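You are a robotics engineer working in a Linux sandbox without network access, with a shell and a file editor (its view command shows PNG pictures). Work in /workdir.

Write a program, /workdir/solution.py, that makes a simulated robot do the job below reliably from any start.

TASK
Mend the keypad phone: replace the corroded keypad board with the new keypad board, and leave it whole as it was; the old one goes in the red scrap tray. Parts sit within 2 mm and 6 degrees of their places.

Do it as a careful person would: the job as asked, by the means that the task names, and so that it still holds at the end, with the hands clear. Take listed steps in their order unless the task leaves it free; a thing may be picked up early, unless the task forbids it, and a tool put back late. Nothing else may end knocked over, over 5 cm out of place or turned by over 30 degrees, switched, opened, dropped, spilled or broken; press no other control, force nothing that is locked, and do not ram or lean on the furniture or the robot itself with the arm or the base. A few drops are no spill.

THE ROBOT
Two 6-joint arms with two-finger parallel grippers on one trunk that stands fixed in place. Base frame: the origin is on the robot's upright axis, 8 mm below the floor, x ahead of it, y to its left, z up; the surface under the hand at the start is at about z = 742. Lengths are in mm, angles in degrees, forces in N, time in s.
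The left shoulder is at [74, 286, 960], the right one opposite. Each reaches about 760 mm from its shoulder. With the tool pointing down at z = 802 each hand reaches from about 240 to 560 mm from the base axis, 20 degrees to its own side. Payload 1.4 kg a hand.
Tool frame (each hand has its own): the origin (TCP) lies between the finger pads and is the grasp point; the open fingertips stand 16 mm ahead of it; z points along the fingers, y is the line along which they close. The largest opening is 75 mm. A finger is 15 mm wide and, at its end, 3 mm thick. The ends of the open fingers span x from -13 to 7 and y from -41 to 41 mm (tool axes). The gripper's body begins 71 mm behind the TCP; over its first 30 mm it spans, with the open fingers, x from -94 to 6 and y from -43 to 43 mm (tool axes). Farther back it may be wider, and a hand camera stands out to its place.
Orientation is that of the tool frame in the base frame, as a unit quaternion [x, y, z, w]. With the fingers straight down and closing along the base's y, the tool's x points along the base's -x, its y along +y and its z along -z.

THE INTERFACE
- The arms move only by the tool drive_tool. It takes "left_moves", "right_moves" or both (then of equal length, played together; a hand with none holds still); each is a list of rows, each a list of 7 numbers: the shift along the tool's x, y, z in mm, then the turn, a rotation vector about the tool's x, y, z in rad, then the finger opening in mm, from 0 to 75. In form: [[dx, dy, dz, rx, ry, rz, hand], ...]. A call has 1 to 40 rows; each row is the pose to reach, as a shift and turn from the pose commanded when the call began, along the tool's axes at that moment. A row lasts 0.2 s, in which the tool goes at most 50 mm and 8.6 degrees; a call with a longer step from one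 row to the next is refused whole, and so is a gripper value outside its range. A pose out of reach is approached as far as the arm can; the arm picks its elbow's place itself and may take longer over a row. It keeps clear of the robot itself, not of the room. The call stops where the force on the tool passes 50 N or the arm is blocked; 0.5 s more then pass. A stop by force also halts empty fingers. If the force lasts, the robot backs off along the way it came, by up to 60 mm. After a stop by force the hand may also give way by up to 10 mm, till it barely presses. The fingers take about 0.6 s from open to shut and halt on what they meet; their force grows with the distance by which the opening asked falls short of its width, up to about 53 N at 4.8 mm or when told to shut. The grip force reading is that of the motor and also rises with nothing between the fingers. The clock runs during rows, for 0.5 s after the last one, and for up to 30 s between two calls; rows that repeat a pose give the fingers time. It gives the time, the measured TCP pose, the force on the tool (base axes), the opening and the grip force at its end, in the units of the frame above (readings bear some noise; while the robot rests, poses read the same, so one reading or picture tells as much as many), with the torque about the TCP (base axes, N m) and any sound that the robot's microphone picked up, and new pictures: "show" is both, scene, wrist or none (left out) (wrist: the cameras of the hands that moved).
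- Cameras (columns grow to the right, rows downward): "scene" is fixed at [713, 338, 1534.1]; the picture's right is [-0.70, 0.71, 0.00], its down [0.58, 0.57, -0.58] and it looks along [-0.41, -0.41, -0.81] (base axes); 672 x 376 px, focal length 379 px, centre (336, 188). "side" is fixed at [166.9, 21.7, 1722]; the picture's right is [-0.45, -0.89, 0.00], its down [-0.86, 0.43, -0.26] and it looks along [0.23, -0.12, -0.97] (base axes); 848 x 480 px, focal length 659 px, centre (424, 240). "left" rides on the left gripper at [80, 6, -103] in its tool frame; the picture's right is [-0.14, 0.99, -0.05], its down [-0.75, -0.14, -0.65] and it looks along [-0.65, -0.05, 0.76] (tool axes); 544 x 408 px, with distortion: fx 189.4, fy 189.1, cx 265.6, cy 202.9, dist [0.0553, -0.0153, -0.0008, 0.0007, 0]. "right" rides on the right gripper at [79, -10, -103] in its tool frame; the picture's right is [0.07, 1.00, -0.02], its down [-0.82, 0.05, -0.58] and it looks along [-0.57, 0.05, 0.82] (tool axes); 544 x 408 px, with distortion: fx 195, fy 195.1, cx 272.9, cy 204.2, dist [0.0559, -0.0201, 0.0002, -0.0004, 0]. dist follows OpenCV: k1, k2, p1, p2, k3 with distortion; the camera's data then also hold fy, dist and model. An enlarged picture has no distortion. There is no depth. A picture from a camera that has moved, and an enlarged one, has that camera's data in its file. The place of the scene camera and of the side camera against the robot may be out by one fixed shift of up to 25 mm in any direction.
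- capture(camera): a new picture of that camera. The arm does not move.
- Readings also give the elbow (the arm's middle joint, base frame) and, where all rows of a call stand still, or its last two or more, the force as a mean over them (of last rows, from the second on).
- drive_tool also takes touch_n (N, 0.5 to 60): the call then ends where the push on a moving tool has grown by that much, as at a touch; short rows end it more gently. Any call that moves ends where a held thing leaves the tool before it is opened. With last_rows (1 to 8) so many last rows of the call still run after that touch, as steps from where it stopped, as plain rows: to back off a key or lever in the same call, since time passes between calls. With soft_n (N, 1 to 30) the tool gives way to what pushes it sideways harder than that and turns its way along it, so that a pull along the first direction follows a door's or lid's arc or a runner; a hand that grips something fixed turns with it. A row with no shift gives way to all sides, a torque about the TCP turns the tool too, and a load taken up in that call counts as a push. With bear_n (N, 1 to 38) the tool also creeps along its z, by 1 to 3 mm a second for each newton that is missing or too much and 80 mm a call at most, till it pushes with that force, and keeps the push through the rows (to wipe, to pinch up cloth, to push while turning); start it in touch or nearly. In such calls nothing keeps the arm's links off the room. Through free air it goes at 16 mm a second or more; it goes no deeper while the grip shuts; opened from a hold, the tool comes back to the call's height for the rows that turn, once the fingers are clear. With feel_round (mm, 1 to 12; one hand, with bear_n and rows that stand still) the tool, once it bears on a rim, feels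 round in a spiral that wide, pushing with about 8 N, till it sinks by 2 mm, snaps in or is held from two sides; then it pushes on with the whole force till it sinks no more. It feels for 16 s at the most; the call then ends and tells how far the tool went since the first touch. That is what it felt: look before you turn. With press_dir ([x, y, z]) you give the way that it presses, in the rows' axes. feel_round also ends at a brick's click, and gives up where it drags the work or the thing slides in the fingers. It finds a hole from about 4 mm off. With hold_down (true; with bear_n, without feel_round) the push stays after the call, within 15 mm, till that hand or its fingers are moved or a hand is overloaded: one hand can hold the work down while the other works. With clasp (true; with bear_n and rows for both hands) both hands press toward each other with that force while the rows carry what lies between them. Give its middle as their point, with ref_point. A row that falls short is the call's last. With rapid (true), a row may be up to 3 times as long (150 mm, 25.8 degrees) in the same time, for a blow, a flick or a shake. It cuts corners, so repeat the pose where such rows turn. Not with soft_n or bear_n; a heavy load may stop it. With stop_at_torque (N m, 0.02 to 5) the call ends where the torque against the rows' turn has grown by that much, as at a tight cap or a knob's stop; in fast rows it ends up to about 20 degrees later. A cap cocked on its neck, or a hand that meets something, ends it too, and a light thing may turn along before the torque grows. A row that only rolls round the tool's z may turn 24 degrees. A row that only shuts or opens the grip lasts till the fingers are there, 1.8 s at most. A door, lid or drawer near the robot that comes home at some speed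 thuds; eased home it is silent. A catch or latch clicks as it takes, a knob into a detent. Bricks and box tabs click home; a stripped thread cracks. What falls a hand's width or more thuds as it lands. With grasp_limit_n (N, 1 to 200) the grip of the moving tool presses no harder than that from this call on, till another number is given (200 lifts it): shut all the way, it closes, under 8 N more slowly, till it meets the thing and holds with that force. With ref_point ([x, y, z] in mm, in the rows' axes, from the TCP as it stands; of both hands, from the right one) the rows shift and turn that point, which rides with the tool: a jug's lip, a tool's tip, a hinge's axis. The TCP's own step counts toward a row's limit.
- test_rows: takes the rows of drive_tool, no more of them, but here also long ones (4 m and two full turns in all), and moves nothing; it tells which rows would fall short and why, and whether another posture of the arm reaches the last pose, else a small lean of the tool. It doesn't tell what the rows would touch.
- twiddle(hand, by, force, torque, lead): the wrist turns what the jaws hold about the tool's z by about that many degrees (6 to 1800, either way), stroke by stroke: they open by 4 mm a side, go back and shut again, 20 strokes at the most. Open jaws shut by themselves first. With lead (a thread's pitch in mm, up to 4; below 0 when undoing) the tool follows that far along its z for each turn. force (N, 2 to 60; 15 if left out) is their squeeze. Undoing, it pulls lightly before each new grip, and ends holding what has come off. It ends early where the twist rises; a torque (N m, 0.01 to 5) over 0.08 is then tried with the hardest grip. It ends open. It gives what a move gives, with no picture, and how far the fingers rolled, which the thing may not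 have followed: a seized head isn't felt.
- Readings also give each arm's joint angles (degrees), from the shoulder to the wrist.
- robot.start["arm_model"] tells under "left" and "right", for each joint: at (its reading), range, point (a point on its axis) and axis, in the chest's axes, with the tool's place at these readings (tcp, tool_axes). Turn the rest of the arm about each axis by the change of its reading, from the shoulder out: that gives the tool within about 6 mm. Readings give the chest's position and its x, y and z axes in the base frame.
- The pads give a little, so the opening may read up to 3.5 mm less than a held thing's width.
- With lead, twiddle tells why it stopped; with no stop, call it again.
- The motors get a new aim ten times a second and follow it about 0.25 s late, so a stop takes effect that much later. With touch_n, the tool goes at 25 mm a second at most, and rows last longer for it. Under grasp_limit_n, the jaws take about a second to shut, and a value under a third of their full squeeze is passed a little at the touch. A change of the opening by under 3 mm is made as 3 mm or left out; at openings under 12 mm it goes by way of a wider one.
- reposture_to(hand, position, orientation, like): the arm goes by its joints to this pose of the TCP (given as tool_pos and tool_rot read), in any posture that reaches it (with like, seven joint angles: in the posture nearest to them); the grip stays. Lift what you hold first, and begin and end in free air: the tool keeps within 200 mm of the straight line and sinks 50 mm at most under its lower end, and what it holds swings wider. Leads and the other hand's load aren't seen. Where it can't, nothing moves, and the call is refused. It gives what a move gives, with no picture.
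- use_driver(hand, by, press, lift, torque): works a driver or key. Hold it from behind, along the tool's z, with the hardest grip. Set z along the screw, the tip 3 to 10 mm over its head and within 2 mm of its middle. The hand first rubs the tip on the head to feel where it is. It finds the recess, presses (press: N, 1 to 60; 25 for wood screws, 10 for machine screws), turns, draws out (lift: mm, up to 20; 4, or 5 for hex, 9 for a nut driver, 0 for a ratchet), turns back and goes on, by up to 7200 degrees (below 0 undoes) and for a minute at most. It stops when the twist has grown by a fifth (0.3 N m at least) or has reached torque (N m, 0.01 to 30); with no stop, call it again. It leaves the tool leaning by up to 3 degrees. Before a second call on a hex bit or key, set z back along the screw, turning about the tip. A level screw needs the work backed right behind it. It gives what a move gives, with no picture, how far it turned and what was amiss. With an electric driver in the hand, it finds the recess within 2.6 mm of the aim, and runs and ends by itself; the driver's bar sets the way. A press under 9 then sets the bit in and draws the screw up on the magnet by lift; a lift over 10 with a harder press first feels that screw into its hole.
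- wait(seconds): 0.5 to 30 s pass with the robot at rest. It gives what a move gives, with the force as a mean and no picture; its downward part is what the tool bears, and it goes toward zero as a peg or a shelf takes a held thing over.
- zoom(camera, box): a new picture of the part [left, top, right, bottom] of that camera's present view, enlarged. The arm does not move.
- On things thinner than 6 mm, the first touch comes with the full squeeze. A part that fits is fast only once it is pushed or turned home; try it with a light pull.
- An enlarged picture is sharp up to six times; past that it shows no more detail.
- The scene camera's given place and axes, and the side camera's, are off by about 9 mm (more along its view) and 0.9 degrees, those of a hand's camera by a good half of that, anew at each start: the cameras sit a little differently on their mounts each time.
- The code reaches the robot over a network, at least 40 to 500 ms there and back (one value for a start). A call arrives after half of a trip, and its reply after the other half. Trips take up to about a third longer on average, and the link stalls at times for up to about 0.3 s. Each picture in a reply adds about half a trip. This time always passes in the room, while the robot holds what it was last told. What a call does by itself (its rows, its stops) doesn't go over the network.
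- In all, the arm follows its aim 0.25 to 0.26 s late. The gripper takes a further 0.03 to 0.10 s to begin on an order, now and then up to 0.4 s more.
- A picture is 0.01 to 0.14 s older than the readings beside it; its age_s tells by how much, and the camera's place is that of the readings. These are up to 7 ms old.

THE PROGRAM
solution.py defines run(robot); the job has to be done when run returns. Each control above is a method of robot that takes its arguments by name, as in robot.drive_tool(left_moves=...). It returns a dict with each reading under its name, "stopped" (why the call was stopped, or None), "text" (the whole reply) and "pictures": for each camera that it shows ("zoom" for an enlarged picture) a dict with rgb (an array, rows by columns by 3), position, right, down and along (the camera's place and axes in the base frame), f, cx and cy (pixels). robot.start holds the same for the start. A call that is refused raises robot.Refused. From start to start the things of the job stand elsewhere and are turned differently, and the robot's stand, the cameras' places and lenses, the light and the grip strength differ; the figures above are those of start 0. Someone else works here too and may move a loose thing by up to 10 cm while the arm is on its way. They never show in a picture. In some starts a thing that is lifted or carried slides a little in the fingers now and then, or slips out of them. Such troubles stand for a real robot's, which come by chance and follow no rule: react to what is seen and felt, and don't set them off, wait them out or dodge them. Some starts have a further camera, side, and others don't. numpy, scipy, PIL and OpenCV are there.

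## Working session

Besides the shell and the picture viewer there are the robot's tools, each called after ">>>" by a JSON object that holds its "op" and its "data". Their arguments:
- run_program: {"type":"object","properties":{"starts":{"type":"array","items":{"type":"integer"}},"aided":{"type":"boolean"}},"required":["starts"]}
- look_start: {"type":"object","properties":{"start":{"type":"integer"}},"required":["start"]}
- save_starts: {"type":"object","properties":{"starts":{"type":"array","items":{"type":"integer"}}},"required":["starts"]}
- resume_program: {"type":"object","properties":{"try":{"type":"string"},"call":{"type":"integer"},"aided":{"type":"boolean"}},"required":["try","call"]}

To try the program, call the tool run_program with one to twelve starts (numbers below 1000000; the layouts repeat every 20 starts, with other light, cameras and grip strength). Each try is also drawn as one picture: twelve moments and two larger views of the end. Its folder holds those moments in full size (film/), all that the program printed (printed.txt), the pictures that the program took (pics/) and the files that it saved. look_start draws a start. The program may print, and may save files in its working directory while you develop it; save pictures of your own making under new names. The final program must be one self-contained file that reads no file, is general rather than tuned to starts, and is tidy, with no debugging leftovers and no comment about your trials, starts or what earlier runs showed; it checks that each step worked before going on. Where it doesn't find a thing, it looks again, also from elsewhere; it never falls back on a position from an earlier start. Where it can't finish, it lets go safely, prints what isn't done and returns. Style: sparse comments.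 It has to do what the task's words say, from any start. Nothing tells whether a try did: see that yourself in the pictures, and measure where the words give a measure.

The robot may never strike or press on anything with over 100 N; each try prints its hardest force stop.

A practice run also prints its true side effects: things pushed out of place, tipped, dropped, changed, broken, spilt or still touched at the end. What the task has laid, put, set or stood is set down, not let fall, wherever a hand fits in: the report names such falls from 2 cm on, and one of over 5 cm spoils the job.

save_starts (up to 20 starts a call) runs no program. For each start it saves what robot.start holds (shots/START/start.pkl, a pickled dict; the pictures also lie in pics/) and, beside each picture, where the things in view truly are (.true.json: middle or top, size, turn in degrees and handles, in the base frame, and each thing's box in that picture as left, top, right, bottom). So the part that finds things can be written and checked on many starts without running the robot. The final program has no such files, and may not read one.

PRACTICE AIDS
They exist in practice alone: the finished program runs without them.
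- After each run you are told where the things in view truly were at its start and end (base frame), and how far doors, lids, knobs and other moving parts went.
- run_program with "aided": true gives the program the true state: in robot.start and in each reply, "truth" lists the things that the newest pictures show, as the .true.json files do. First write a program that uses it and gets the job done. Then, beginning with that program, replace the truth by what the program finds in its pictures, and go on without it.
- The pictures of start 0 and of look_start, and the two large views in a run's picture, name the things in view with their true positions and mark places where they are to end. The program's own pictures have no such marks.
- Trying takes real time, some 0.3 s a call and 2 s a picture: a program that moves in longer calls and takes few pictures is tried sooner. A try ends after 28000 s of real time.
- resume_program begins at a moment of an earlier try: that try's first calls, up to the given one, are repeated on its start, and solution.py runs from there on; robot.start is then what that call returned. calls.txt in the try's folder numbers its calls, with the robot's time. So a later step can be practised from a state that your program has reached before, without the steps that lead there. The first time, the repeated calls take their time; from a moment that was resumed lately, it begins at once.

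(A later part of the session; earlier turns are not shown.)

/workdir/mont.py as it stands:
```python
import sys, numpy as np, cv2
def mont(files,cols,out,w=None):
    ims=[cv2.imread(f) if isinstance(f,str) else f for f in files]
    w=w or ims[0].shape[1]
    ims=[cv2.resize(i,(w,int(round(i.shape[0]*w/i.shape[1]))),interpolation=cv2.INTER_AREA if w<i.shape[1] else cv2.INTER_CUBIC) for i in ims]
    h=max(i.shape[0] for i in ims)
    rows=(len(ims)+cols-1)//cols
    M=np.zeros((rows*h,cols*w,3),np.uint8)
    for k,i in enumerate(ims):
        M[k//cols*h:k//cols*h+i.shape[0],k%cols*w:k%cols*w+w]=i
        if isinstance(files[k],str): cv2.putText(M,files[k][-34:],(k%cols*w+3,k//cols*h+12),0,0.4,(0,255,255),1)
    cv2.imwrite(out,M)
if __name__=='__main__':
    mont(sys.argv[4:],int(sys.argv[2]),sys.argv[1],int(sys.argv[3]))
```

View /tmp/ear.jpg

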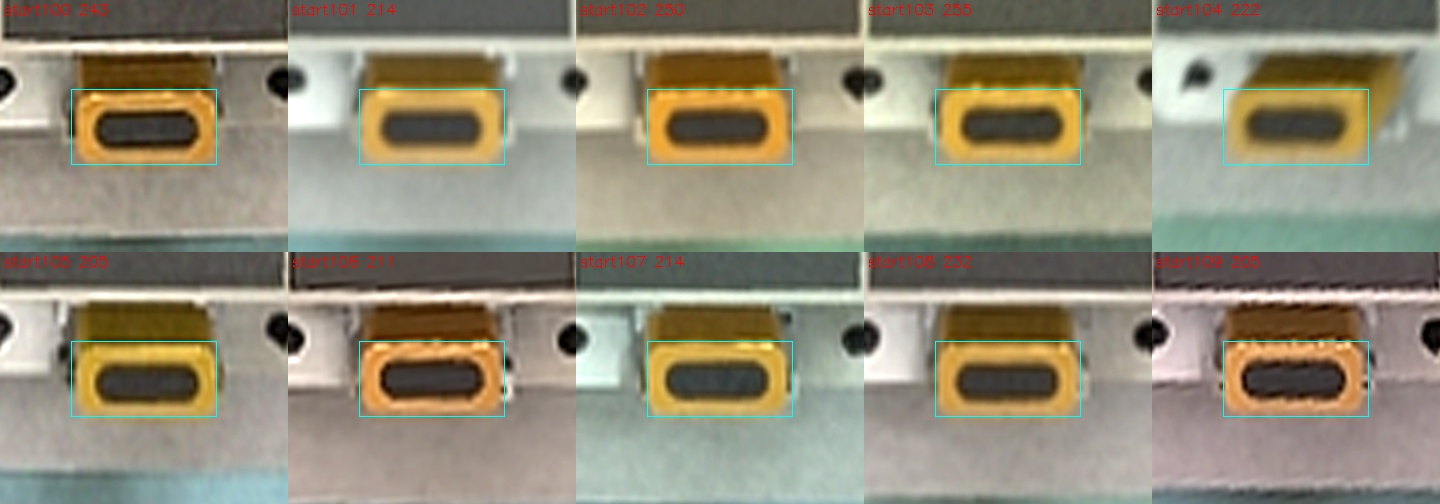

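>>> {"op": "run_program", "data": {"starts": [110,111,112,113,114,115,116,117,118,119]}}

```text
start 110: the program ran to its end; ended at 633 s after 245 calls; force stops 0; side effects: none; picture: runs/066_start110/film.png
truly, at the start (base frame, mm): new keypad board middle [522.0, -256.0, 748.0], turned 65.0 degrees; grey rubber keypad middle [408.0, 55.0, 766.0], turned -91.0 degrees; small phone display middle [453.0, 54.0, 764.0], turned -91.0 degrees; black back shell middle [431.0, 55.0, 754.0], turned -91.0 degrees; orange front cover middle [431.0, 55.0, 761.0], turned -91.0 degrees; scrap top [437.0, 320.0, 742.0], turned -89.0 degrees; red scrap tray middle [437.0, 320.0, 750.0], turned -89.0 degrees; narrow board rest middle [518.0, -258.0, 742.0], turned -134.0 degrees
truly, at the end (base frame, mm): new keypad board middle [431.0, 55.0, 756.0], turned -91.0 degrees; white mid frame middle [431.0, 55.0, 760.0], turned -91.0 degrees; grey rubber keypad middle [408.0, 55.0, 766.0], turned -91.0 degrees; small phone display middle [453.0, 54.0, 764.0], turned -91.0 degrees; gold earpiece middle [480.0, 53.0, 764.0], turned -91.0 degrees; black back shell middle [431.0, 55.0, 754.0], turned -91.0 degrees; orange front cover middle [431.0, 55.0, 761.0], turned -91.0 degrees; corroded keypad board middle [439.0, 320.0, 744.0], turned -89.0 degrees; scrap top [436.0, 320.0, 742.0], turned -89.0 degrees; red scrap tray middle [436.0, 320.0, 750.0], turned -89.0 degrees; privacy film pack middle [167.0, -620.0, 647.0], turned -1.0 degrees; narrow board rest middle [518.0, -258.0, 742.0], turned -134.0 degrees; screen glass pack middle [162.0, -651.0, 644.0], turned -2.0 degrees; earpiece pack middle [153.0, -682.0, 633.0], turned -1.0 degrees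; privacy film pack middle [172.0, -710.0, 641.0], turned -2.0 degrees; coiled cable middle [377.0, 822.0, 909.0]
Snag: the right arm stopped in row 12 (right hand): the held thing left the tool; the commanded pose is now the measured one.
Snag: the right arm stopped in row 9 (right hand): the held thing left the tool; the commanded pose is now the measured one.
The phone is mended and the corroded board is in the scrap tray.

start 111: the program ran to its end; ended at 500 s after 185 calls; force stops 0; side effects: none; picture: runs/066_start111/film.png
truly, at the start (base frame, mm): new keypad board middle [490.0, -77.0, 752.0], turned -83.0 degrees; grey rubber keypad middle [342.0, 144.0, 772.0], turned -77.0 degrees; small phone display middle [386.0, 154.0, 770.0], turned -77.0 degrees; black back shell middle [364.0, 149.0, 759.0], turned -77.0 degrees; orange front cover middle [364.0, 149.0, 766.0], turned -77.0 degrees; scrap top [291.0, 457.0, 747.0], turned -76.0 degrees; red scrap tray middle [291.0, 457.0, 755.0], turned -76.0 degrees; narrow board rest middle [490.0, -79.0, 747.0], turned -105.0 degrees; leaflet middle [659.0, 212.0, 885.0], turned -76.0 degrees
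truly, at the end (base frame, mm): new keypad board middle [365.0, 149.0, 761.0], turned -77.0 degrees; white mid frame middle [365.0, 149.0, 766.0], turned -77.0 degrees; grey rubber keypad middle [343.0, 143.0, 771.0], turned -77.0 degrees; small phone display middle [387.0, 154.0, 770.0], turned -77.0 degrees; gold earpiece middle [414.0, 161.0, 770.0], turned -77.0 degrees; black back shell middle [364.0, 149.0, 759.0], turned -77.0 degrees; orange front cover middle [364.0, 149.0, 766.0], turned -77.0 degrees; corroded keypad board middle [295.0, 458.0, 748.0], turned -76.0 degrees; scrap top [291.0, 457.0, 747.0], turned -76.0 degrees; red scrap tray middle [291.0, 457.0, 755.0], turned -76.0 degrees; privacy film pack middle [278.0, -570.0, 651.0], turned 13.0 degrees; screen glass pack middle [281.0, -601.0, 653.0], turned 12.0 degrees; earpiece pack middle [280.0, -634.0, 641.0], turned 13.0 degrees; privacy film pack middle [306.0, -656.0, 644.0], turned 12.0 degrees; lens guard pack middle [307.0, -685.0, 643.0], turned 13.0 degrees; narrow board rest middle [490.0, -79.0, 747.0], turned -105.0 degrees
The phone is mended and the corroded board is in the scrap tray.

start 112: the program ran to its end; ended at 663 s after 239 calls; force stops 0; side effects: none; picture: runs/066_start112/film.png
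truly, at the start (base frame, mm): new keypad board middle [484.0, -292.0, 740.0], turned -101.0 degrees; grey rubber keypad middle [352.0, -21.0, 758.0], turned -96.0 degrees; small phone display middle [396.0, -25.0, 757.0], turned -96.0 degrees; black back shell middle [374.0, -23.0, 747.0], turned -96.0 degrees; orange front cover middle [374.0, -23.0, 753.0], turned -96.0 degrees; scrap top [431.0, 319.0, 734.0], turned -113.0 degrees; red scrap tray middle [431.0, 319.0, 742.0], turned -113.0 degrees; narrow board rest middle [486.0, -293.0, 734.0], turned -76.0 degrees; leaflet middle [613.0, -21.0, 858.0], turned -100.0 degrees
truly, at the end (base frame, mm): new keypad board middle [375.0, -23.0, 748.0], turned -96.0 degrees; white mid frame middle [375.0, -23.0, 753.0], turned -96.0 degrees; grey rubber keypad middle [352.0, -21.0, 758.0], turned -96.0 degrees; small phone display middle [397.0, -25.0, 757.0], turned -96.0 degrees; gold earpiece middle [424.0, -28.0, 757.0], turned -96.0 degrees; black back shell middle [374.0, -23.0, 747.0], turned -96.0 degrees; orange front cover middle [374.0, -23.0, 753.0], turned -96.0 degrees; corroded keypad board middle [438.0, 318.0, 736.0], turned -113.0 degrees; scrap top [430.0, 321.0, 734.0], turned -113.0 degrees; red scrap tray middle [430.0, 321.0, 742.0], turned -113.0 degrees; narrow board rest middle [486.0, -293.0, 734.0], turned -76.0 degrees; coiled cable middle [413.0, 679.0, 901.0]; privacy film pack middle [54.0, -673.0, 639.0], turned -6.0 degrees
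The phone is mended and the corroded board is in the scrap tray.

start 113: the program ran to its end; ended at 589 s after 229 calls; force stops 0; side effects: none; picture: runs/066_start113/film.png
truly, at the start (base frame, mm): new keypad board middle [335.0, -173.0, 748.0], turned -79.0 degrees; grey rubber keypad middle [284.0, 18.0, 766.0], turned -100.0 degrees; small phone display middle [327.0, 11.0, 764.0], turned -100.0 degrees; black back shell middle [306.0, 14.0, 755.0], turned -100.0 degrees; orange front cover middle [306.0, 14.0, 761.0], turned -100.0 degrees; scrap top [471.0, 310.0, 743.0], turned -92.0 degrees; narrow board rest middle [332.0, -175.0, 743.0], turned -53.0 degrees; leaflet middle [542.0, -31.0, 881.0], turned -100.0 degrees; red scrap tray middle [471.0, 310.0, 751.0], turned -92.0 degrees
truly, at the end (base frame, mm): new keypad board middle [306.0, 15.0, 756.0], turned -100.0 degrees; white mid frame middle [306.0, 14.0, 761.0], turned -100.0 degrees; grey rubber keypad middle [285.0, 18.0, 766.0], turned -100.0 degrees; small phone display middle [327.0, 10.0, 764.0], turned -100.0 degrees; gold earpiece middle [354.0, 5.0, 764.0], turned -101.0 degrees; black back shell middle [306.0, 14.0, 755.0], turned -100.0 degrees; orange front cover middle [306.0, 14.0, 761.0], turned -100.0 degrees; corroded keypad board middle [465.0, 313.0, 744.0], turned -92.0 degrees; scrap top [470.0, 310.0, 743.0], turned -92.0 degrees; red scrap tray middle [470.0, 310.0, 751.0], turned -92.0 degrees; narrow board rest middle [332.0, -175.0, 743.0], turned -53.0 degrees; coiled cable middle [451.0, 708.0, 910.0]
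truly, parts that move: bottom right small parts cabinet drawer slides from 0 (shut) to 125 (open) mm: 0 at the start, 0 to 0 on the way, 0 at the end; third right small parts cabinet drawer slides from 0 (shut) to 125 (open) mm: 0 at the start, 0 to 0 on the way, 0 at the end
Snag: the left arm stopped in row 6 (left hand): the held thing left the tool; the commanded pose is now the measured one.
The phone is mended and the corroded board is in the scrap tray.

start 114: the program ran to its end; ended at 637 s after 248 calls; force stops 0; side effects: none; picture: runs/066_start114/film.png
truly, at the start (base frame, mm): new keypad board middle [494.0, -241.0, 749.0], turned 96.0 degrees; grey rubber keypad middle [400.0, 99.0, 767.0], turned -84.0 degrees; small phone display middle [443.0, 104.0, 766.0], turned -84.0 degrees; black back shell middle [422.0, 102.0, 756.0], turned -84.0 degrees; orange front cover middle [422.0, 102.0, 762.0], turned -84.0 degrees; scrap top [589.0, 445.0, 744.0], turned -72.0 degrees; leaflet middle [652.0, 122.0, 878.0], turned -81.0 degrees; narrow board rest middle [493.0, -237.0, 744.0], turned -86.0 degrees; red scrap tray middle [589.0, 445.0, 752.0], turned -72.0 degrees
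truly, at the end (base frame, mm): new keypad board middle [423.0, 102.0, 758.0], turned -84.0 degrees; white mid frame middle [422.0, 102.0, 762.0], turned -84.0 degrees; grey rubber keypad middle [400.0, 99.0, 767.0], turned -84.0 degrees; small phone display middle [444.0, 104.0, 766.0], turned -84.0 degrees; gold earpiece middle [470.0, 107.0, 766.0], turned -84.0 degrees; black back shell middle [422.0, 102.0, 756.0], turned -84.0 degrees; orange front cover middle [422.0, 102.0, 762.0], turned -83.0 degrees; corroded keypad board middle [591.0, 447.0, 746.0], turned -71.0 degrees; scrap top [588.0, 445.0, 744.0], turned -71.0 degrees; privacy film pack middle [249.0, -602.0, 647.0], turned 6.0 degrees; narrow board rest middle [493.0, -237.0, 744.0], turned -86.0 degrees; screen glass pack middle [248.0, -633.0, 649.0], turned 5.0 degrees; red scrap tray middle [588.0, 445.0, 752.0], turned -71.0 degrees; earpiece pack middle [243.0, -665.0, 634.0], turned 6.0 degrees; privacy film pack middle [266.0, -690.0, 643.0], turned 5.0 degrees; lens guard pack middle [264.0, -719.0, 641.0], turned 6.0 degrees
truly, parts that move: bottom right small parts cabinet drawer slides from 0 (shut) to 125 (open) mm: 0 at the start, 0 to 0 on the way, 0 at the end; third right small parts cabinet drawer slides from 0 (shut) to 125 (open) mm: 0 at the start, 0 to 0 on the way, 0 at the end; second right small parts cabinet drawer slides from 0 (shut) to 125 (open) mm: 0 at the start, 0 to 0 on the way, 0 at the end
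Snag: the grip on the new board is 0.0 mm wide.
The phone is mended and the corroded board is in the scrap tray.

start 115: the program ran to its end; ended at 607 s after 223 calls; force stops 0; side effects: none; picture: runs/066_start115/film.png
truly, at the start (base frame, mm): new keypad board middle [461.0, -362.0, 745.0], turned 73.0 degrees; grey rubber keypad middle [335.0, -80.0, 763.0], turned -81.0 degrees; small phone display middle [379.0, -74.0, 761.0], turned -81.0 degrees; black back shell middle [358.0, -77.0, 751.0], turned -81.0 degrees; orange front cover middle [358.0, -77.0, 758.0], turned -81.0 degrees; scrap top [461.0, 296.0, 739.0], turned -55.0 degrees; narrow board rest middle [462.0, -363.0, 739.0], turned -82.0 degrees; leaflet middle [605.0, -35.0, 876.0], turned -81.0 degrees; red scrap tray middle [461.0, 296.0, 747.0], turned -55.0 degrees
truly, at the end (base frame, mm): new keypad board middle [358.0, -77.0, 753.0], turned -81.0 degrees; grey rubber keypad middle [336.0, -80.0, 763.0], turned -81.0 degrees; small phone display middle [379.0, -74.0, 761.0], turned -81.0 degrees; black back shell middle [358.0, -77.0, 751.0], turned -81.0 degrees; orange front cover middle [358.0, -77.0, 758.0], turned -82.0 degrees; corroded keypad board middle [459.0, 298.0, 741.0], turned -55.0 degrees; scrap top [457.0, 299.0, 739.0], turned -55.0 degrees; narrow board rest middle [462.0, -362.0, 739.0], turned -83.0 degrees; coiled cable middle [263.0, 684.0, 906.0]; red scrap tray middle [457.0, 299.0, 747.0], turned -55.0 degrees; bottom right small parts cabinet drawer middle [425.0, 676.0, 929.0], slid to 0.0 (shut 0.0, open 125.0); third right small parts cabinet drawer middle [425.0, 676.0, 1002.0], slid to 0.0 (shut 0.0, open 125.0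); second right small parts cabinet drawer middle [425.0, 676.0, 1075.0], slid to 0.0 (shut 0.0, open 125.0); top drawer middle [266.0, 799.0, 779.0], slid to 0.0 (shut 0.0, open 475.0)
truly, parts that move: bottom right small parts cabinet drawer slides from 0 (shut) to 125 (open) mm: 0 at the start, 0 to 0 on the way, 0 at the end; third right small parts cabinet drawer slides from 0 (shut) to 125 (open) mm: 0 at the start, 0 to 0 on the way, 0 at the end; second right small parts cabinet drawer slides from 0 (shut) to 125 (open) mm: 0 at the start, 0 to 0 on the way, 0 at the end; top drawer slides from 0 (shut) to 475 (open) mm: 0 at the start, 0 to 0 on the way, 0 at the end
The phone is mended and the corroded board is in the scrap tray.

start 116: the program ran to its end; ended at 632 s after 276 calls; force stops 0; side effects: none; picture: runs/066_start116/film.png
truly, at the start (base frame, mm): new keypad board middle [389.0, -222.0, 743.0], turned 99.0 degrees; grey rubber keypad middle [286.0, -18.0, 762.0], turned -85.0 degrees; small phone display middle [332.0, -14.0, 760.0], turned -85.0 degrees; black back shell middle [310.0, -16.0, 750.0], turned -85.0 degrees; orange front cover middle [310.0, -16.0, 757.0], turned -85.0 degrees; scrap top [410.0, 314.0, 737.0], turned -50.0 degrees; narrow board rest middle [388.0, -220.0, 737.0], turned -79.0 degrees; leaflet middle [566.0, 10.0, 865.0], turned -89.0 degrees; red scrap tray middle [410.0, 314.0, 745.0], turned -50.0 degrees
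truly, at the end (base frame, mm): new keypad board middle [310.0, -16.0, 752.0], turned -85.0 degrees; white mid frame middle [309.0, -16.0, 756.0], turned -85.0 degrees; grey rubber keypad middle [285.0, -18.0, 762.0], turned -85.0 degrees; small phone display middle [332.0, -14.0, 760.0], turned -85.0 degrees; gold earpiece middle [361.0, -11.0, 760.0], turned -85.0 degrees; black back shell middle [310.0, -16.0, 750.0], turned -85.0 degrees; orange front cover middle [310.0, -16.0, 757.0], turned -85.0 degrees; corroded keypad board middle [409.0, 316.0, 739.0], turned -50.0 degrees; scrap top [406.0, 317.0, 737.0], turned -50.0 degrees; red scrap tray middle [406.0, 317.0, 745.0], turned -50.0 degrees; narrow board rest middle [388.0, -220.0, 737.0], turned -79.0 degrees; coiled cable middle [245.0, 709.0, 904.0]; bottom right small parts cabinet drawer middle [423.0, 732.0, 927.0], slid to 0.0 (shut 0.0, open 125.0); third right small parts cabinet drawer middle [423.0, 732.0, 1000.0], slid to 0.0 (shut 0.0, open 125.0); second right small parts cabinet drawer middle [423.0, 732.0, 1073.0], slid to 0.0 (shut 0.0, open 125.0)
truly, parts that move: bottom right small parts cabinet drawer slides from 0 (shut) to 125 (open) mm: 0 at the start, 0 to 0 on the way, 0 at the end; third right small parts cabinet drawer slides from 0 (shut) to 125 (open) mm: 0 at the start, 0 to 0 on the way, 0 at the end; second right small parts cabinet drawer slides from 0 (shut) to 125 (open) mm: 0 at the start, 0 to 0 on the way, 0 at the end
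The phone is mended and the corroded board is in the scrap tray.

start 117: the program ran to its end; ended at 637 s after 253 calls; force stops 0; side effects: none; picture: runs/066_start117/film.png
truly, at the start (base frame, mm): new keypad board middle [485.0, -228.0, 748.0], turned 92.0 degrees; grey rubber keypad middle [325.0, 56.0, 766.0], turned -78.0 degrees; small phone display middle [369.0, 65.0, 764.0], turned -78.0 degrees; black back shell middle [348.0, 61.0, 754.0], turned -78.0 degrees; orange front cover middle [348.0, 61.0, 761.0], turned -78.0 degrees; scrap top [348.0, 318.0, 742.0], turned -87.0 degrees; red scrap tray middle [348.0, 318.0, 750.0], turned -87.0 degrees; narrow board rest middle [487.0, -230.0, 742.0], turned -88.0 degrees; leaflet middle [629.0, 110.0, 868.0], turned -82.0 degrees
truly, at the end (base frame, mm): new keypad board middle [348.0, 61.0, 756.0], turned -78.0 degrees; white mid frame middle [348.0, 61.0, 760.0], turned -78.0 degrees; grey rubber keypad middle [326.0, 57.0, 766.0], turned -78.0 degrees; small phone display middle [369.0, 66.0, 764.0], turned -78.0 degrees; black back shell middle [348.0, 61.0, 754.0], turned -78.0 degrees; orange front cover middle [348.0, 61.0, 761.0], turned -78.0 degrees; corroded keypad board middle [350.0, 317.0, 744.0], turned -88.0 degrees; scrap top [348.0, 319.0, 742.0], turned -87.0 degrees; red scrap tray middle [348.0, 319.0, 750.0], turned -87.0 degrees; narrow board rest middle [487.0, -230.0, 742.0], turned -88.0 degrees; privacy film pack middle [239.0, -655.0, 648.0], turned 11.0 degrees; screen glass pack middle [241.0, -687.0, 644.0], turned 11.0 degrees; earpiece pack middle [239.0, -719.0, 636.0], turned 11.0 degrees
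The phone is mended and the corroded board is in the scrap tray.

start 118: the program ran to its end; ended at 561 s after 217 calls; force stops 0; side effects: none; picture: runs/066_start118/film.png
truly, at the start (base frame, mm): new keypad board middle [512.0, -342.0, 748.0], turned -92.0 degrees; grey rubber keypad middle [402.0, -7.0, 766.0], turned -88.0 degrees; small phone display middle [446.0, -6.0, 764.0], turned -88.0 degrees; black back shell middle [424.0, -6.0, 754.0], turned -88.0 degrees; orange front cover middle [424.0, -6.0, 760.0], turned -88.0 degrees; scrap top [419.0, 304.0, 742.0], turned -113.0 degrees; narrow board rest middle [509.0, -345.0, 742.0], turned -93.0 degrees; red scrap tray middle [419.0, 304.0, 750.0], turned -113.0 degrees; leaflet middle [695.0, 9.0, 873.0], turned -89.0 degrees
truly, at the end (base frame, mm): new keypad board middle [424.0, -7.0, 756.0], turned -88.0 degrees; white mid frame middle [425.0, -7.0, 760.0], turned -88.0 degrees; grey rubber keypad middle [402.0, -7.0, 766.0], turned -88.0 degrees; small phone display middle [446.0, -6.0, 764.0], turned -88.0 degrees; gold earpiece middle [473.0, -5.0, 764.0], turned -88.0 degrees; black back shell middle [424.0, -6.0, 754.0], turned -88.0 degrees; orange front cover middle [424.0, -6.0, 760.0], turned -89.0 degrees; corroded keypad board middle [428.0, 302.0, 744.0], turned -112.0 degrees; scrap top [419.0, 305.0, 742.0], turned -113.0 degrees; red scrap tray middle [419.0, 305.0, 750.0], turned -113.0 degrees; narrow board rest middle [509.0, -345.0, 742.0], turned -93.0 degrees; coiled cable middle [442.0, 712.0, 910.0]; privacy film pack middle [195.0, -694.0, 648.0], turned 2.0 degrees; screen glass pack middle [191.0, -725.0, 649.0], turned 1.0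 degrees
The phone is mended and the corroded board is in the scrap tray.

start 119: the program ran to its end; ended at 558 s after 220 calls; force stops 0; side effects: none; picture: runs/066_start119/film.png
truly, at the start (base frame, mm): new keypad board middle [519.0, -412.0, 741.0], turned 31.0 degrees; grey rubber keypad middle [384.0, -66.0, 759.0], turned -95.0 degrees; small phone display middle [429.0, -69.0, 758.0], turned -95.0 degrees; black back shell middle [407.0, -67.0, 748.0], turned -95.0 degrees; orange front cover middle [407.0, -67.0, 754.0], turned -95.0 degrees; scrap top [523.0, 201.0, 735.0], turned -101.0 degrees; narrow board rest middle [517.0, -411.0, 735.0], turned -128.0 degrees; leaflet middle [635.0, -102.0, 856.0], turned -100.0 degrees; red scrap tray middle [523.0, 201.0, 743.0], turned -101.0 degrees
truly, at the end (base frame, mm): white mid frame middle [407.0, -67.0, 754.0], turned -95.0 degrees; grey rubber keypad middle [385.0, -65.0, 759.0], turned -95.0 degrees; small phone display middle [429.0, -69.0, 758.0], turned -95.0 degrees; gold earpiece middle [457.0, -71.0, 758.0], turned -95.0 degrees; black back shell middle [407.0, -67.0, 748.0], turned -95.0 degrees; orange front cover middle [407.0, -67.0, 754.0], turned -95.0 degrees; corroded keypad board middle [524.0, 202.0, 737.0], turned -101.0 degrees; scrap top [524.0, 201.0, 735.0], turned -101.0 degrees; coiled cable middle [462.0, 648.0, 902.0]; narrow board rest middle [517.0, -411.0, 735.0], turned -128.0 degrees; red scrap tray middle [524.0, 201.0, 743.0], turned -101.0 degrees; privacy film pack middle [100.0, -724.0, 643.0], turned -5.0 degrees
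The phone is mended and the corroded board is in the scrap tray.
```

```bash
cd /workdir; md5sum solution.py bak/solution065.py runs/066_start119/solution.py runs/065_start100/solution.py; python ear2.py 066 | cut -c1-110; for d in runs/065_start103 runs/066_start110 runs/066_start113; do echo $d; grep -v "drive_tool$\|zoom$\|capture$\|wait$" $d/calls.txt | head; awk '$4=="wait" && p=="wait"{print "double wait at call",$1,$2"s"} {p=$4}' $d/calls.txt; done; ls runs/066_start119/pics | grep png | tr '\n' ' '
```

```text
e9378be7d93cc76d21162527f9dfc0be  solution.py
e9378be7d93cc76d21162527f9dfc0be  bak/solution065.py
e9378be7d93cc76d21162527f9dfc0be  runs/066_start119/solution.py
e9378be7d93cc76d21162527f9dfc0be  runs/065_start100/solution.py
066_start110 first 102 [ 6.2  0.1 -1.4 37.5] last 249 [ 0.1 -0.4  0.2 36.9] yaws [-1. -3.  0.  0.  0.  0. -0. 
066_start111 first 103 [ 0.2  0.3 -0.1 37.8] last 194 [ 0.3  0.  -0.3 38.5] yaws [-0. -0.  0.  1. -0.  0. -0. 
066_start112 first 095 [ 0.4 -0.  -0.2 40.8] last 249 [ 0.1 -0.  -0.2 39.6] yaws [-0.  0. -0. -0. -0. -0.  0. 
066_start113 first 110 [ 0.1 -0.   0.2 37.5] last 227 [ 0.4 -0.2 -0.3 37.5] yaws [ 0.  0.  1.  1. -1. -0.  0. 
066_start114 first 100 [ 0.1  0.   0.5 31.4] last 231 [ 0.2  0.3 -0.3 32.3] yaws [ 0. -0.  0. -1. -0.  0.  0. 
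066_start115 first 092 [ 0.4  0.1 -0.  36.5] last 214 [-0.1  0.1  0.1 38. ] yaws [-0. -0. -0.  0. -0. -0.  0. 
066_start116 first 151 [ 0.2  0.1 -0.4 36.4] last 299 [ 0.2 -0.   0.9 34.5] yaws [-0.  0.  0. -1. -4. -2. -4. 
066_start117 first 216 [ 0.   0.2 -0.2 40.2] last 249 [-0.1  0.2  0.  36.9] yaws [-0.  0. -1. -1. -0. -1.  0.]
066_start118 first 107 [ 0.2  0.  -0.1 36.7] last 214 [-0.1 -0.3 -0.4 36.7] yaws [-0. -0. -0. -0. -4. -0. -0. 
066_start119 first 107 [ 0.2  0.1  0.3 33.4] last 216 [ 0.5  0.3 -0.  33.5] yaws [ 0. -0. -0.  0.  0.  0.  0. 
runs/065_start103
double wait at call 133 387.8s
runs/066_start110
double wait at call 129 330.5s
double wait at call 149 379.7s
runs/066_start113
000_left.png 000_right.png 000_scene.png 000_side.png 004_scene.png 008_right.png 009_zoom.png 012_zoom.png 013_right.png 014_zoom.png 018_zoom.png 019_zoom.png 023_zoom.png 030_zoom.png 031_left.png 032_zoom.png 035_zoom.png 036_zoom.png 040_zoom.png 045_left.png 046_zoom.png 047_zoom.png 052_right.png 053_scene.png 056_right.png 057_zoom.png 060_zoom.png 062_zoom.png 072_zoom.png 088_zoom.png 092_zoom.png 094_zoom.png 097_zoom.png 105_zoom.png 107_zoom.png 110_zoom.png 117_zoom.png 120_zoom.png 126_zoom.png 130_left.png 131_zoom.png 134_zoom.png 136_zoom.png 142_zoom.png 144_zoom.png 153_zoom.png 156_zoom.png 159_zoom.png 163_zoom.png 166_zoom.png 171_zoom.png 175_zoom.png 177_zoom.png 182_zoom.png 184_zoom.png 186_zoom.png 188_zoom.png 192_zoom.png 194_zoom.png 196_zoom.png 201_zoom.png 203_zoom.png 205_zoom.png 207_zoom.png 210_zoom.png 213_zoom.png 214_zoom.png 215_zoom.png 216_zoom.png 218_zoom.png 220_zoom.png 224_zoom.png 227_zoom.png 229_zoom.png 231_zoom.png 233_zoom.png 235_zoom.png 237_zoom.png 241_zoom.png 243_zoom.png 250_zoom.png 253_zoom.png 260_zoom.png 
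```

View /tmp/ear.jpg

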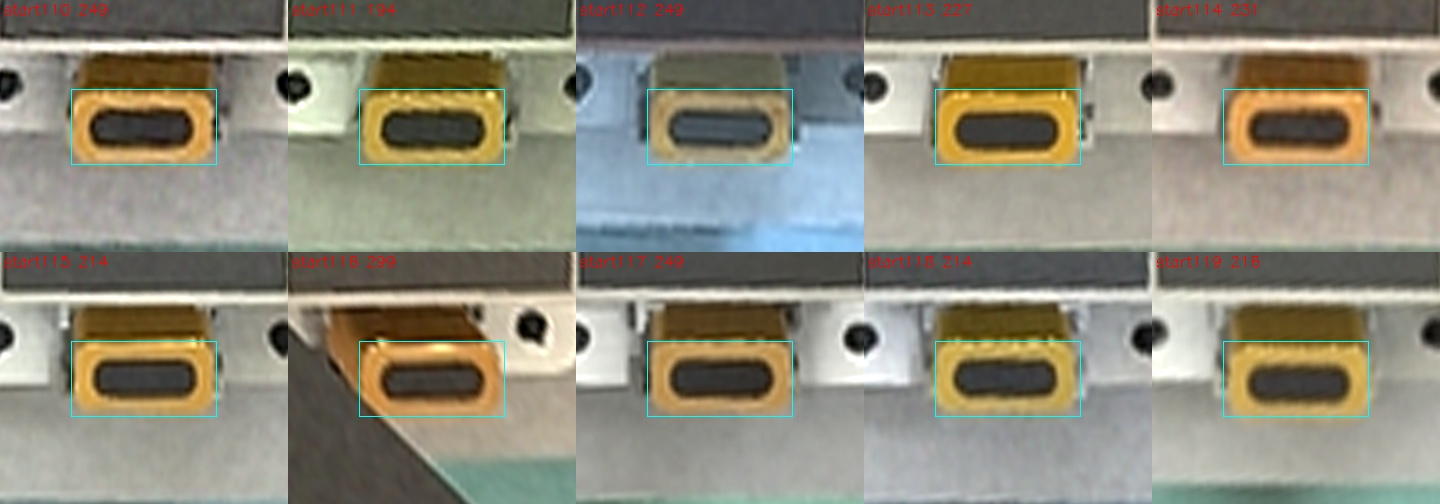

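View /workdir/runs/066_start119/film.png

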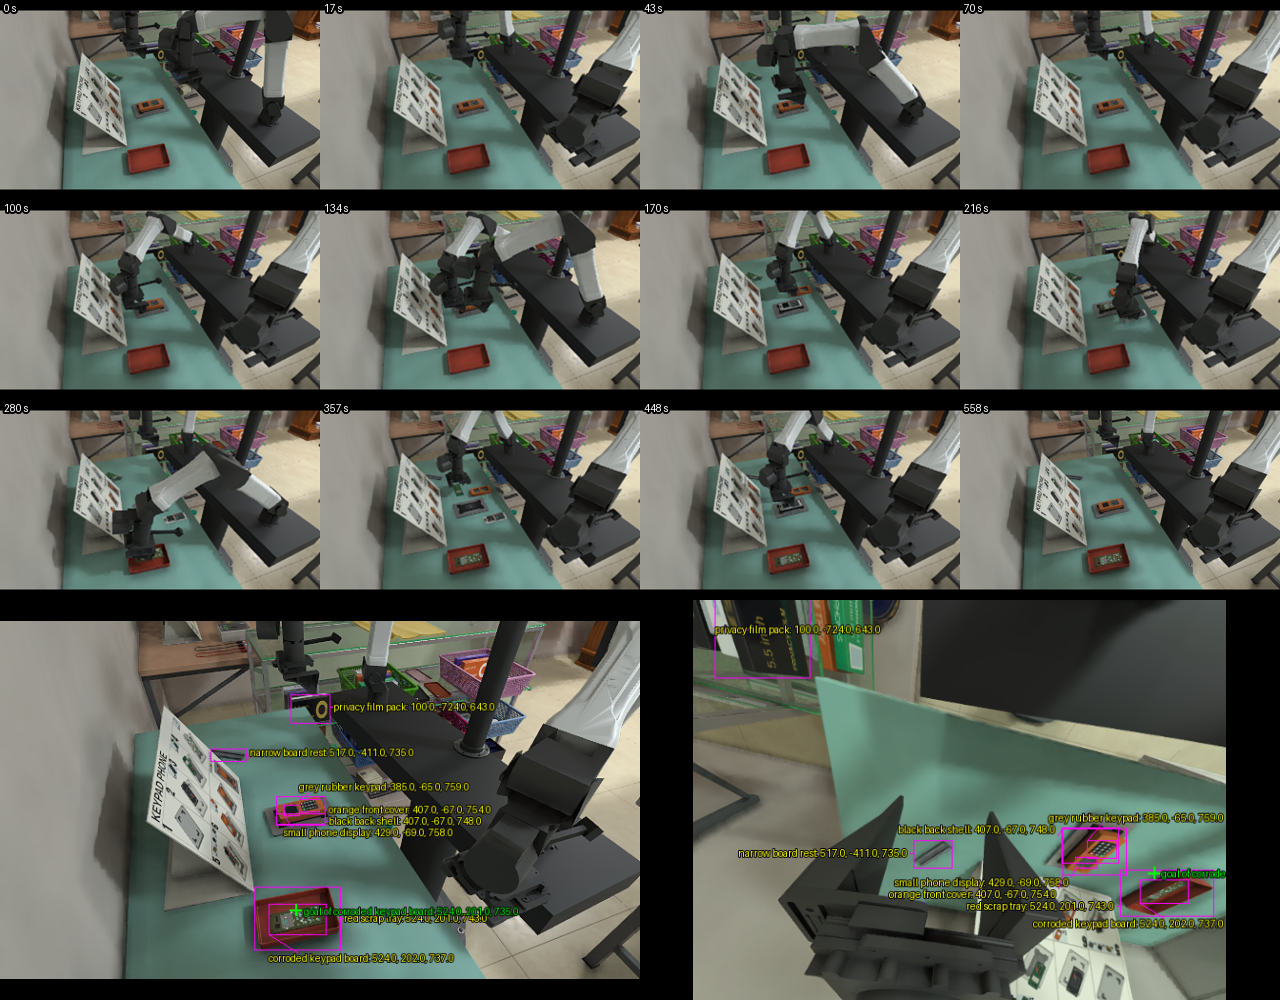

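```bash
cd /workdir && python - <<'E'
import glob,re
from mont import mont
F=['runs/066_start119/pics/%s_zoom.png'%n for n in (186,188,192)]
for d in ('runs/065_start103','runs/066_start110','runs/066_start113'):
    C=[l.split() for l in open(d+'/calls.txt')]
    P=sorted(f for f in glob.glob(d+'/pics/*.png') if '/000_' not in f)
    k=0; pic={}
    for i,c in enumerate(C):
        if c[3] in('zoom','capture'): pic[i]=P[k]; k+=1
    W=[i for i,c in enumerate(C) if c[3]=='wait' and C[i+1][3] in('wait','drive_tool')]
    print(d,k,len(P),[(C[i][0],C[i][1]) for i in W])
    seen=[]
    for i in W:
        a=max(j for j in pic if j<i); b=min(j for j in pic if j>i and 'zoom' in pic[j])
        if (a,b) not in seen: seen.append((a,b)); F+=[pic[a],pic[b]]
print(F); mont(F,5,'/tmp/m.jpg',320)
E
```

```text
runs/065_start103 95 95 [('132', '386.3'), ('133', '387.8'), ('155', '454.1'), ('158', '462.3')]
runs/066_start110 88 88 [('128', '329.4'), ('129', '330.5'), ('148', '378.5'), ('149', '379.7')]
runs/066_start113 82 82 [('160', '407.6'), ('163', '414.5')]
['runs/066_start119/pics/186_zoom.png', 'runs/066_start119/pics/188_zoom.png', 'runs/066_start119/pics/192_zoom.png', 'runs/065_start103/pics/165_zoom.png', 'runs/065_start103/pics/175_zoom.png', 'runs/065_start103/pics/190_zoom.png', 'runs/065_start103/pics/199_zoom.png', 'runs/066_start110/pics/158_zoom.png', 'runs/066_start110/pics/168_zoom.png', 'runs/066_start110/pics/180_zoom.png', 'runs/066_start110/pics/190_zoom.png', 'runs/066_start113/pics/190_zoom.png', 'runs/066_start113/pics/202_zoom.png']
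```

View /tmp/m.jpg

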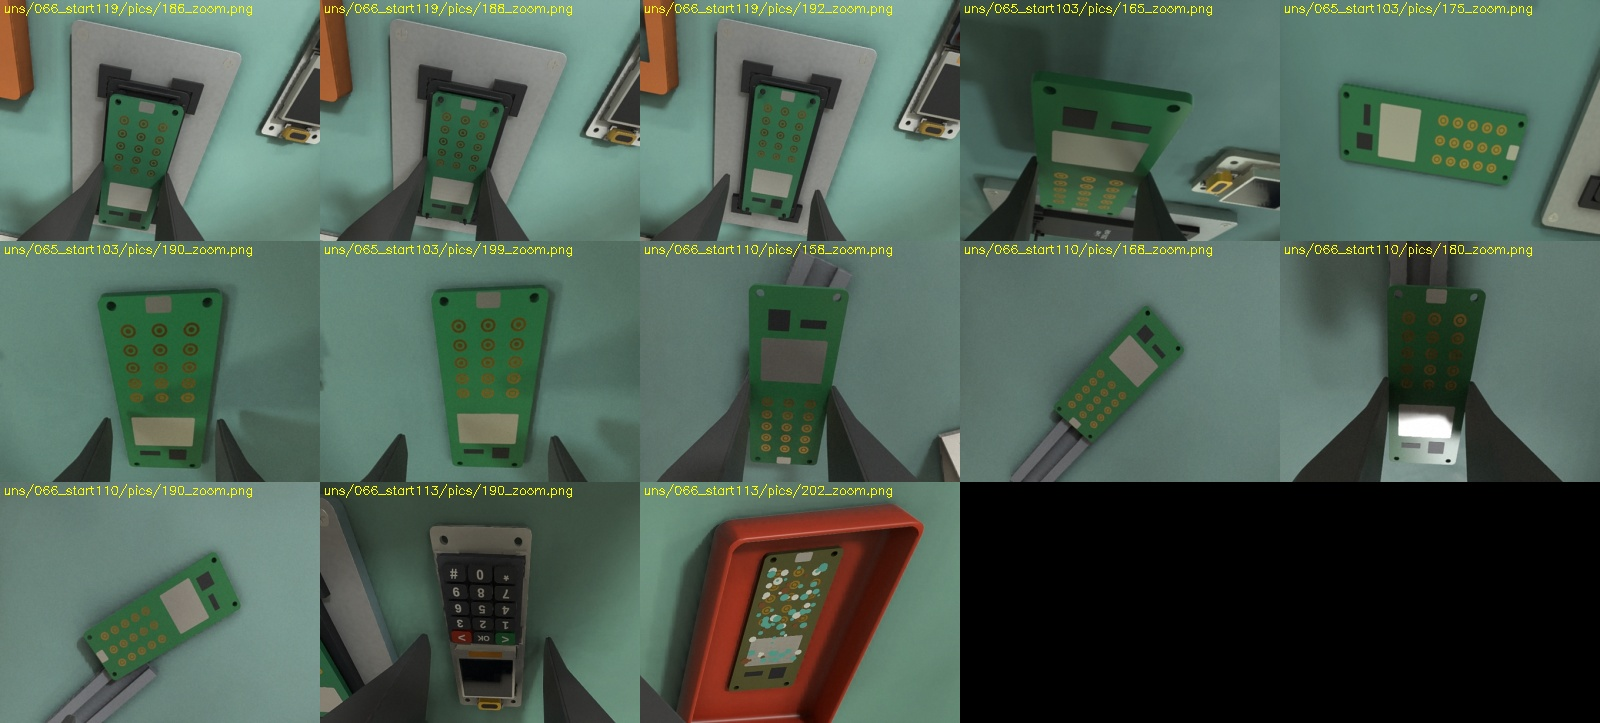

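```bash
cd /workdir && sed -n 154,170p runs/066_start113/calls.txt | tr '\n' ';'; python mont.py /tmp/m.jpg 4 400 $(ls runs/066_start113/pics/*.png | awk -F/ '{n=substr($4,1,3)+0} n>=190 && n<=212'); md5sum solution.py; tail -4 solution.py
```

```text
154 392.1 s zoom;155 396.6 s drive_tool;156 396.8 s zoom;157 401.1 s drive_tool;158 404.0 s drive_tool;159 406.4 s drive_tool;160 407.6 s wait;161 408.9 s drive_tool;162 413.2 s drive_tool;163 414.5 s wait;164 416.0 s drive_tool;165 417.2 s wait;166 417.4 s capture;167 417.8 s zoom;168 418.2 s zoom;169 423.5 s drive_tool;170 423.7 s zoom;e9378be7d93cc76d21162527f9dfc0be  solution.py


def run(robot):
    Repair(robot).mend()
```

View /tmp/m.jpg

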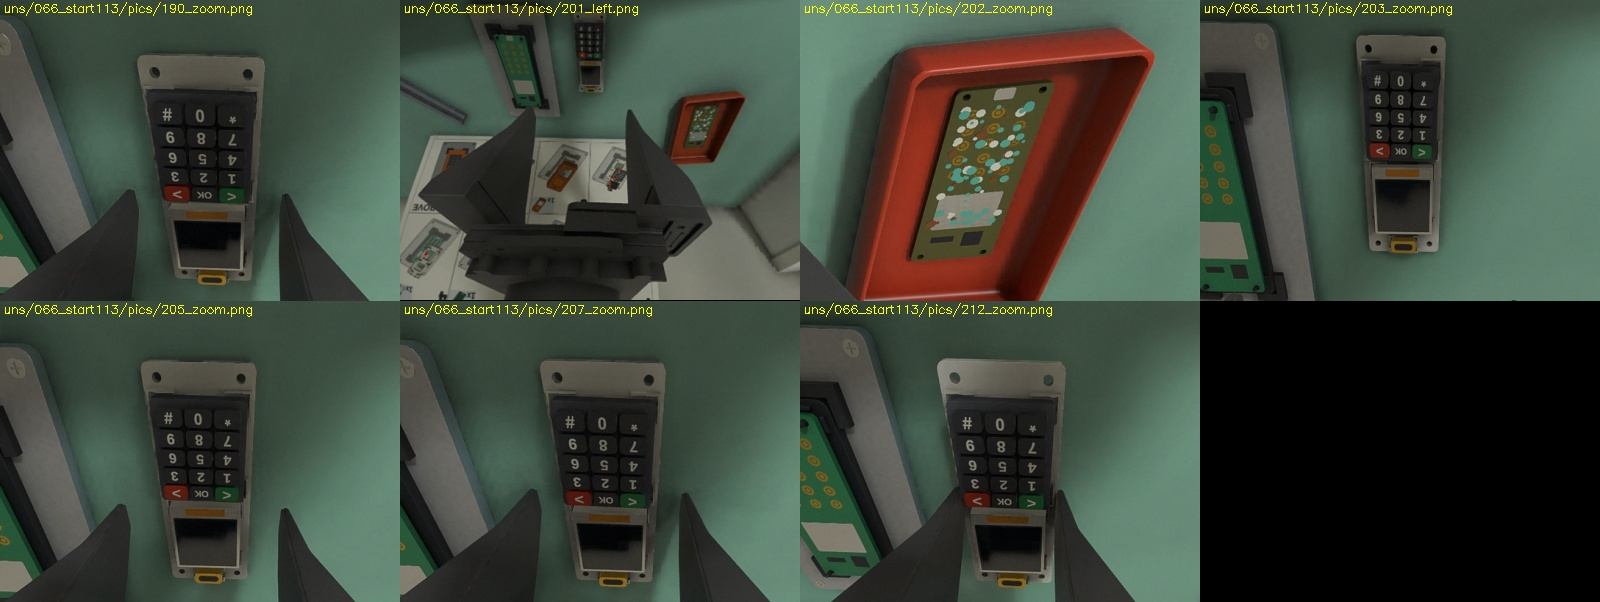

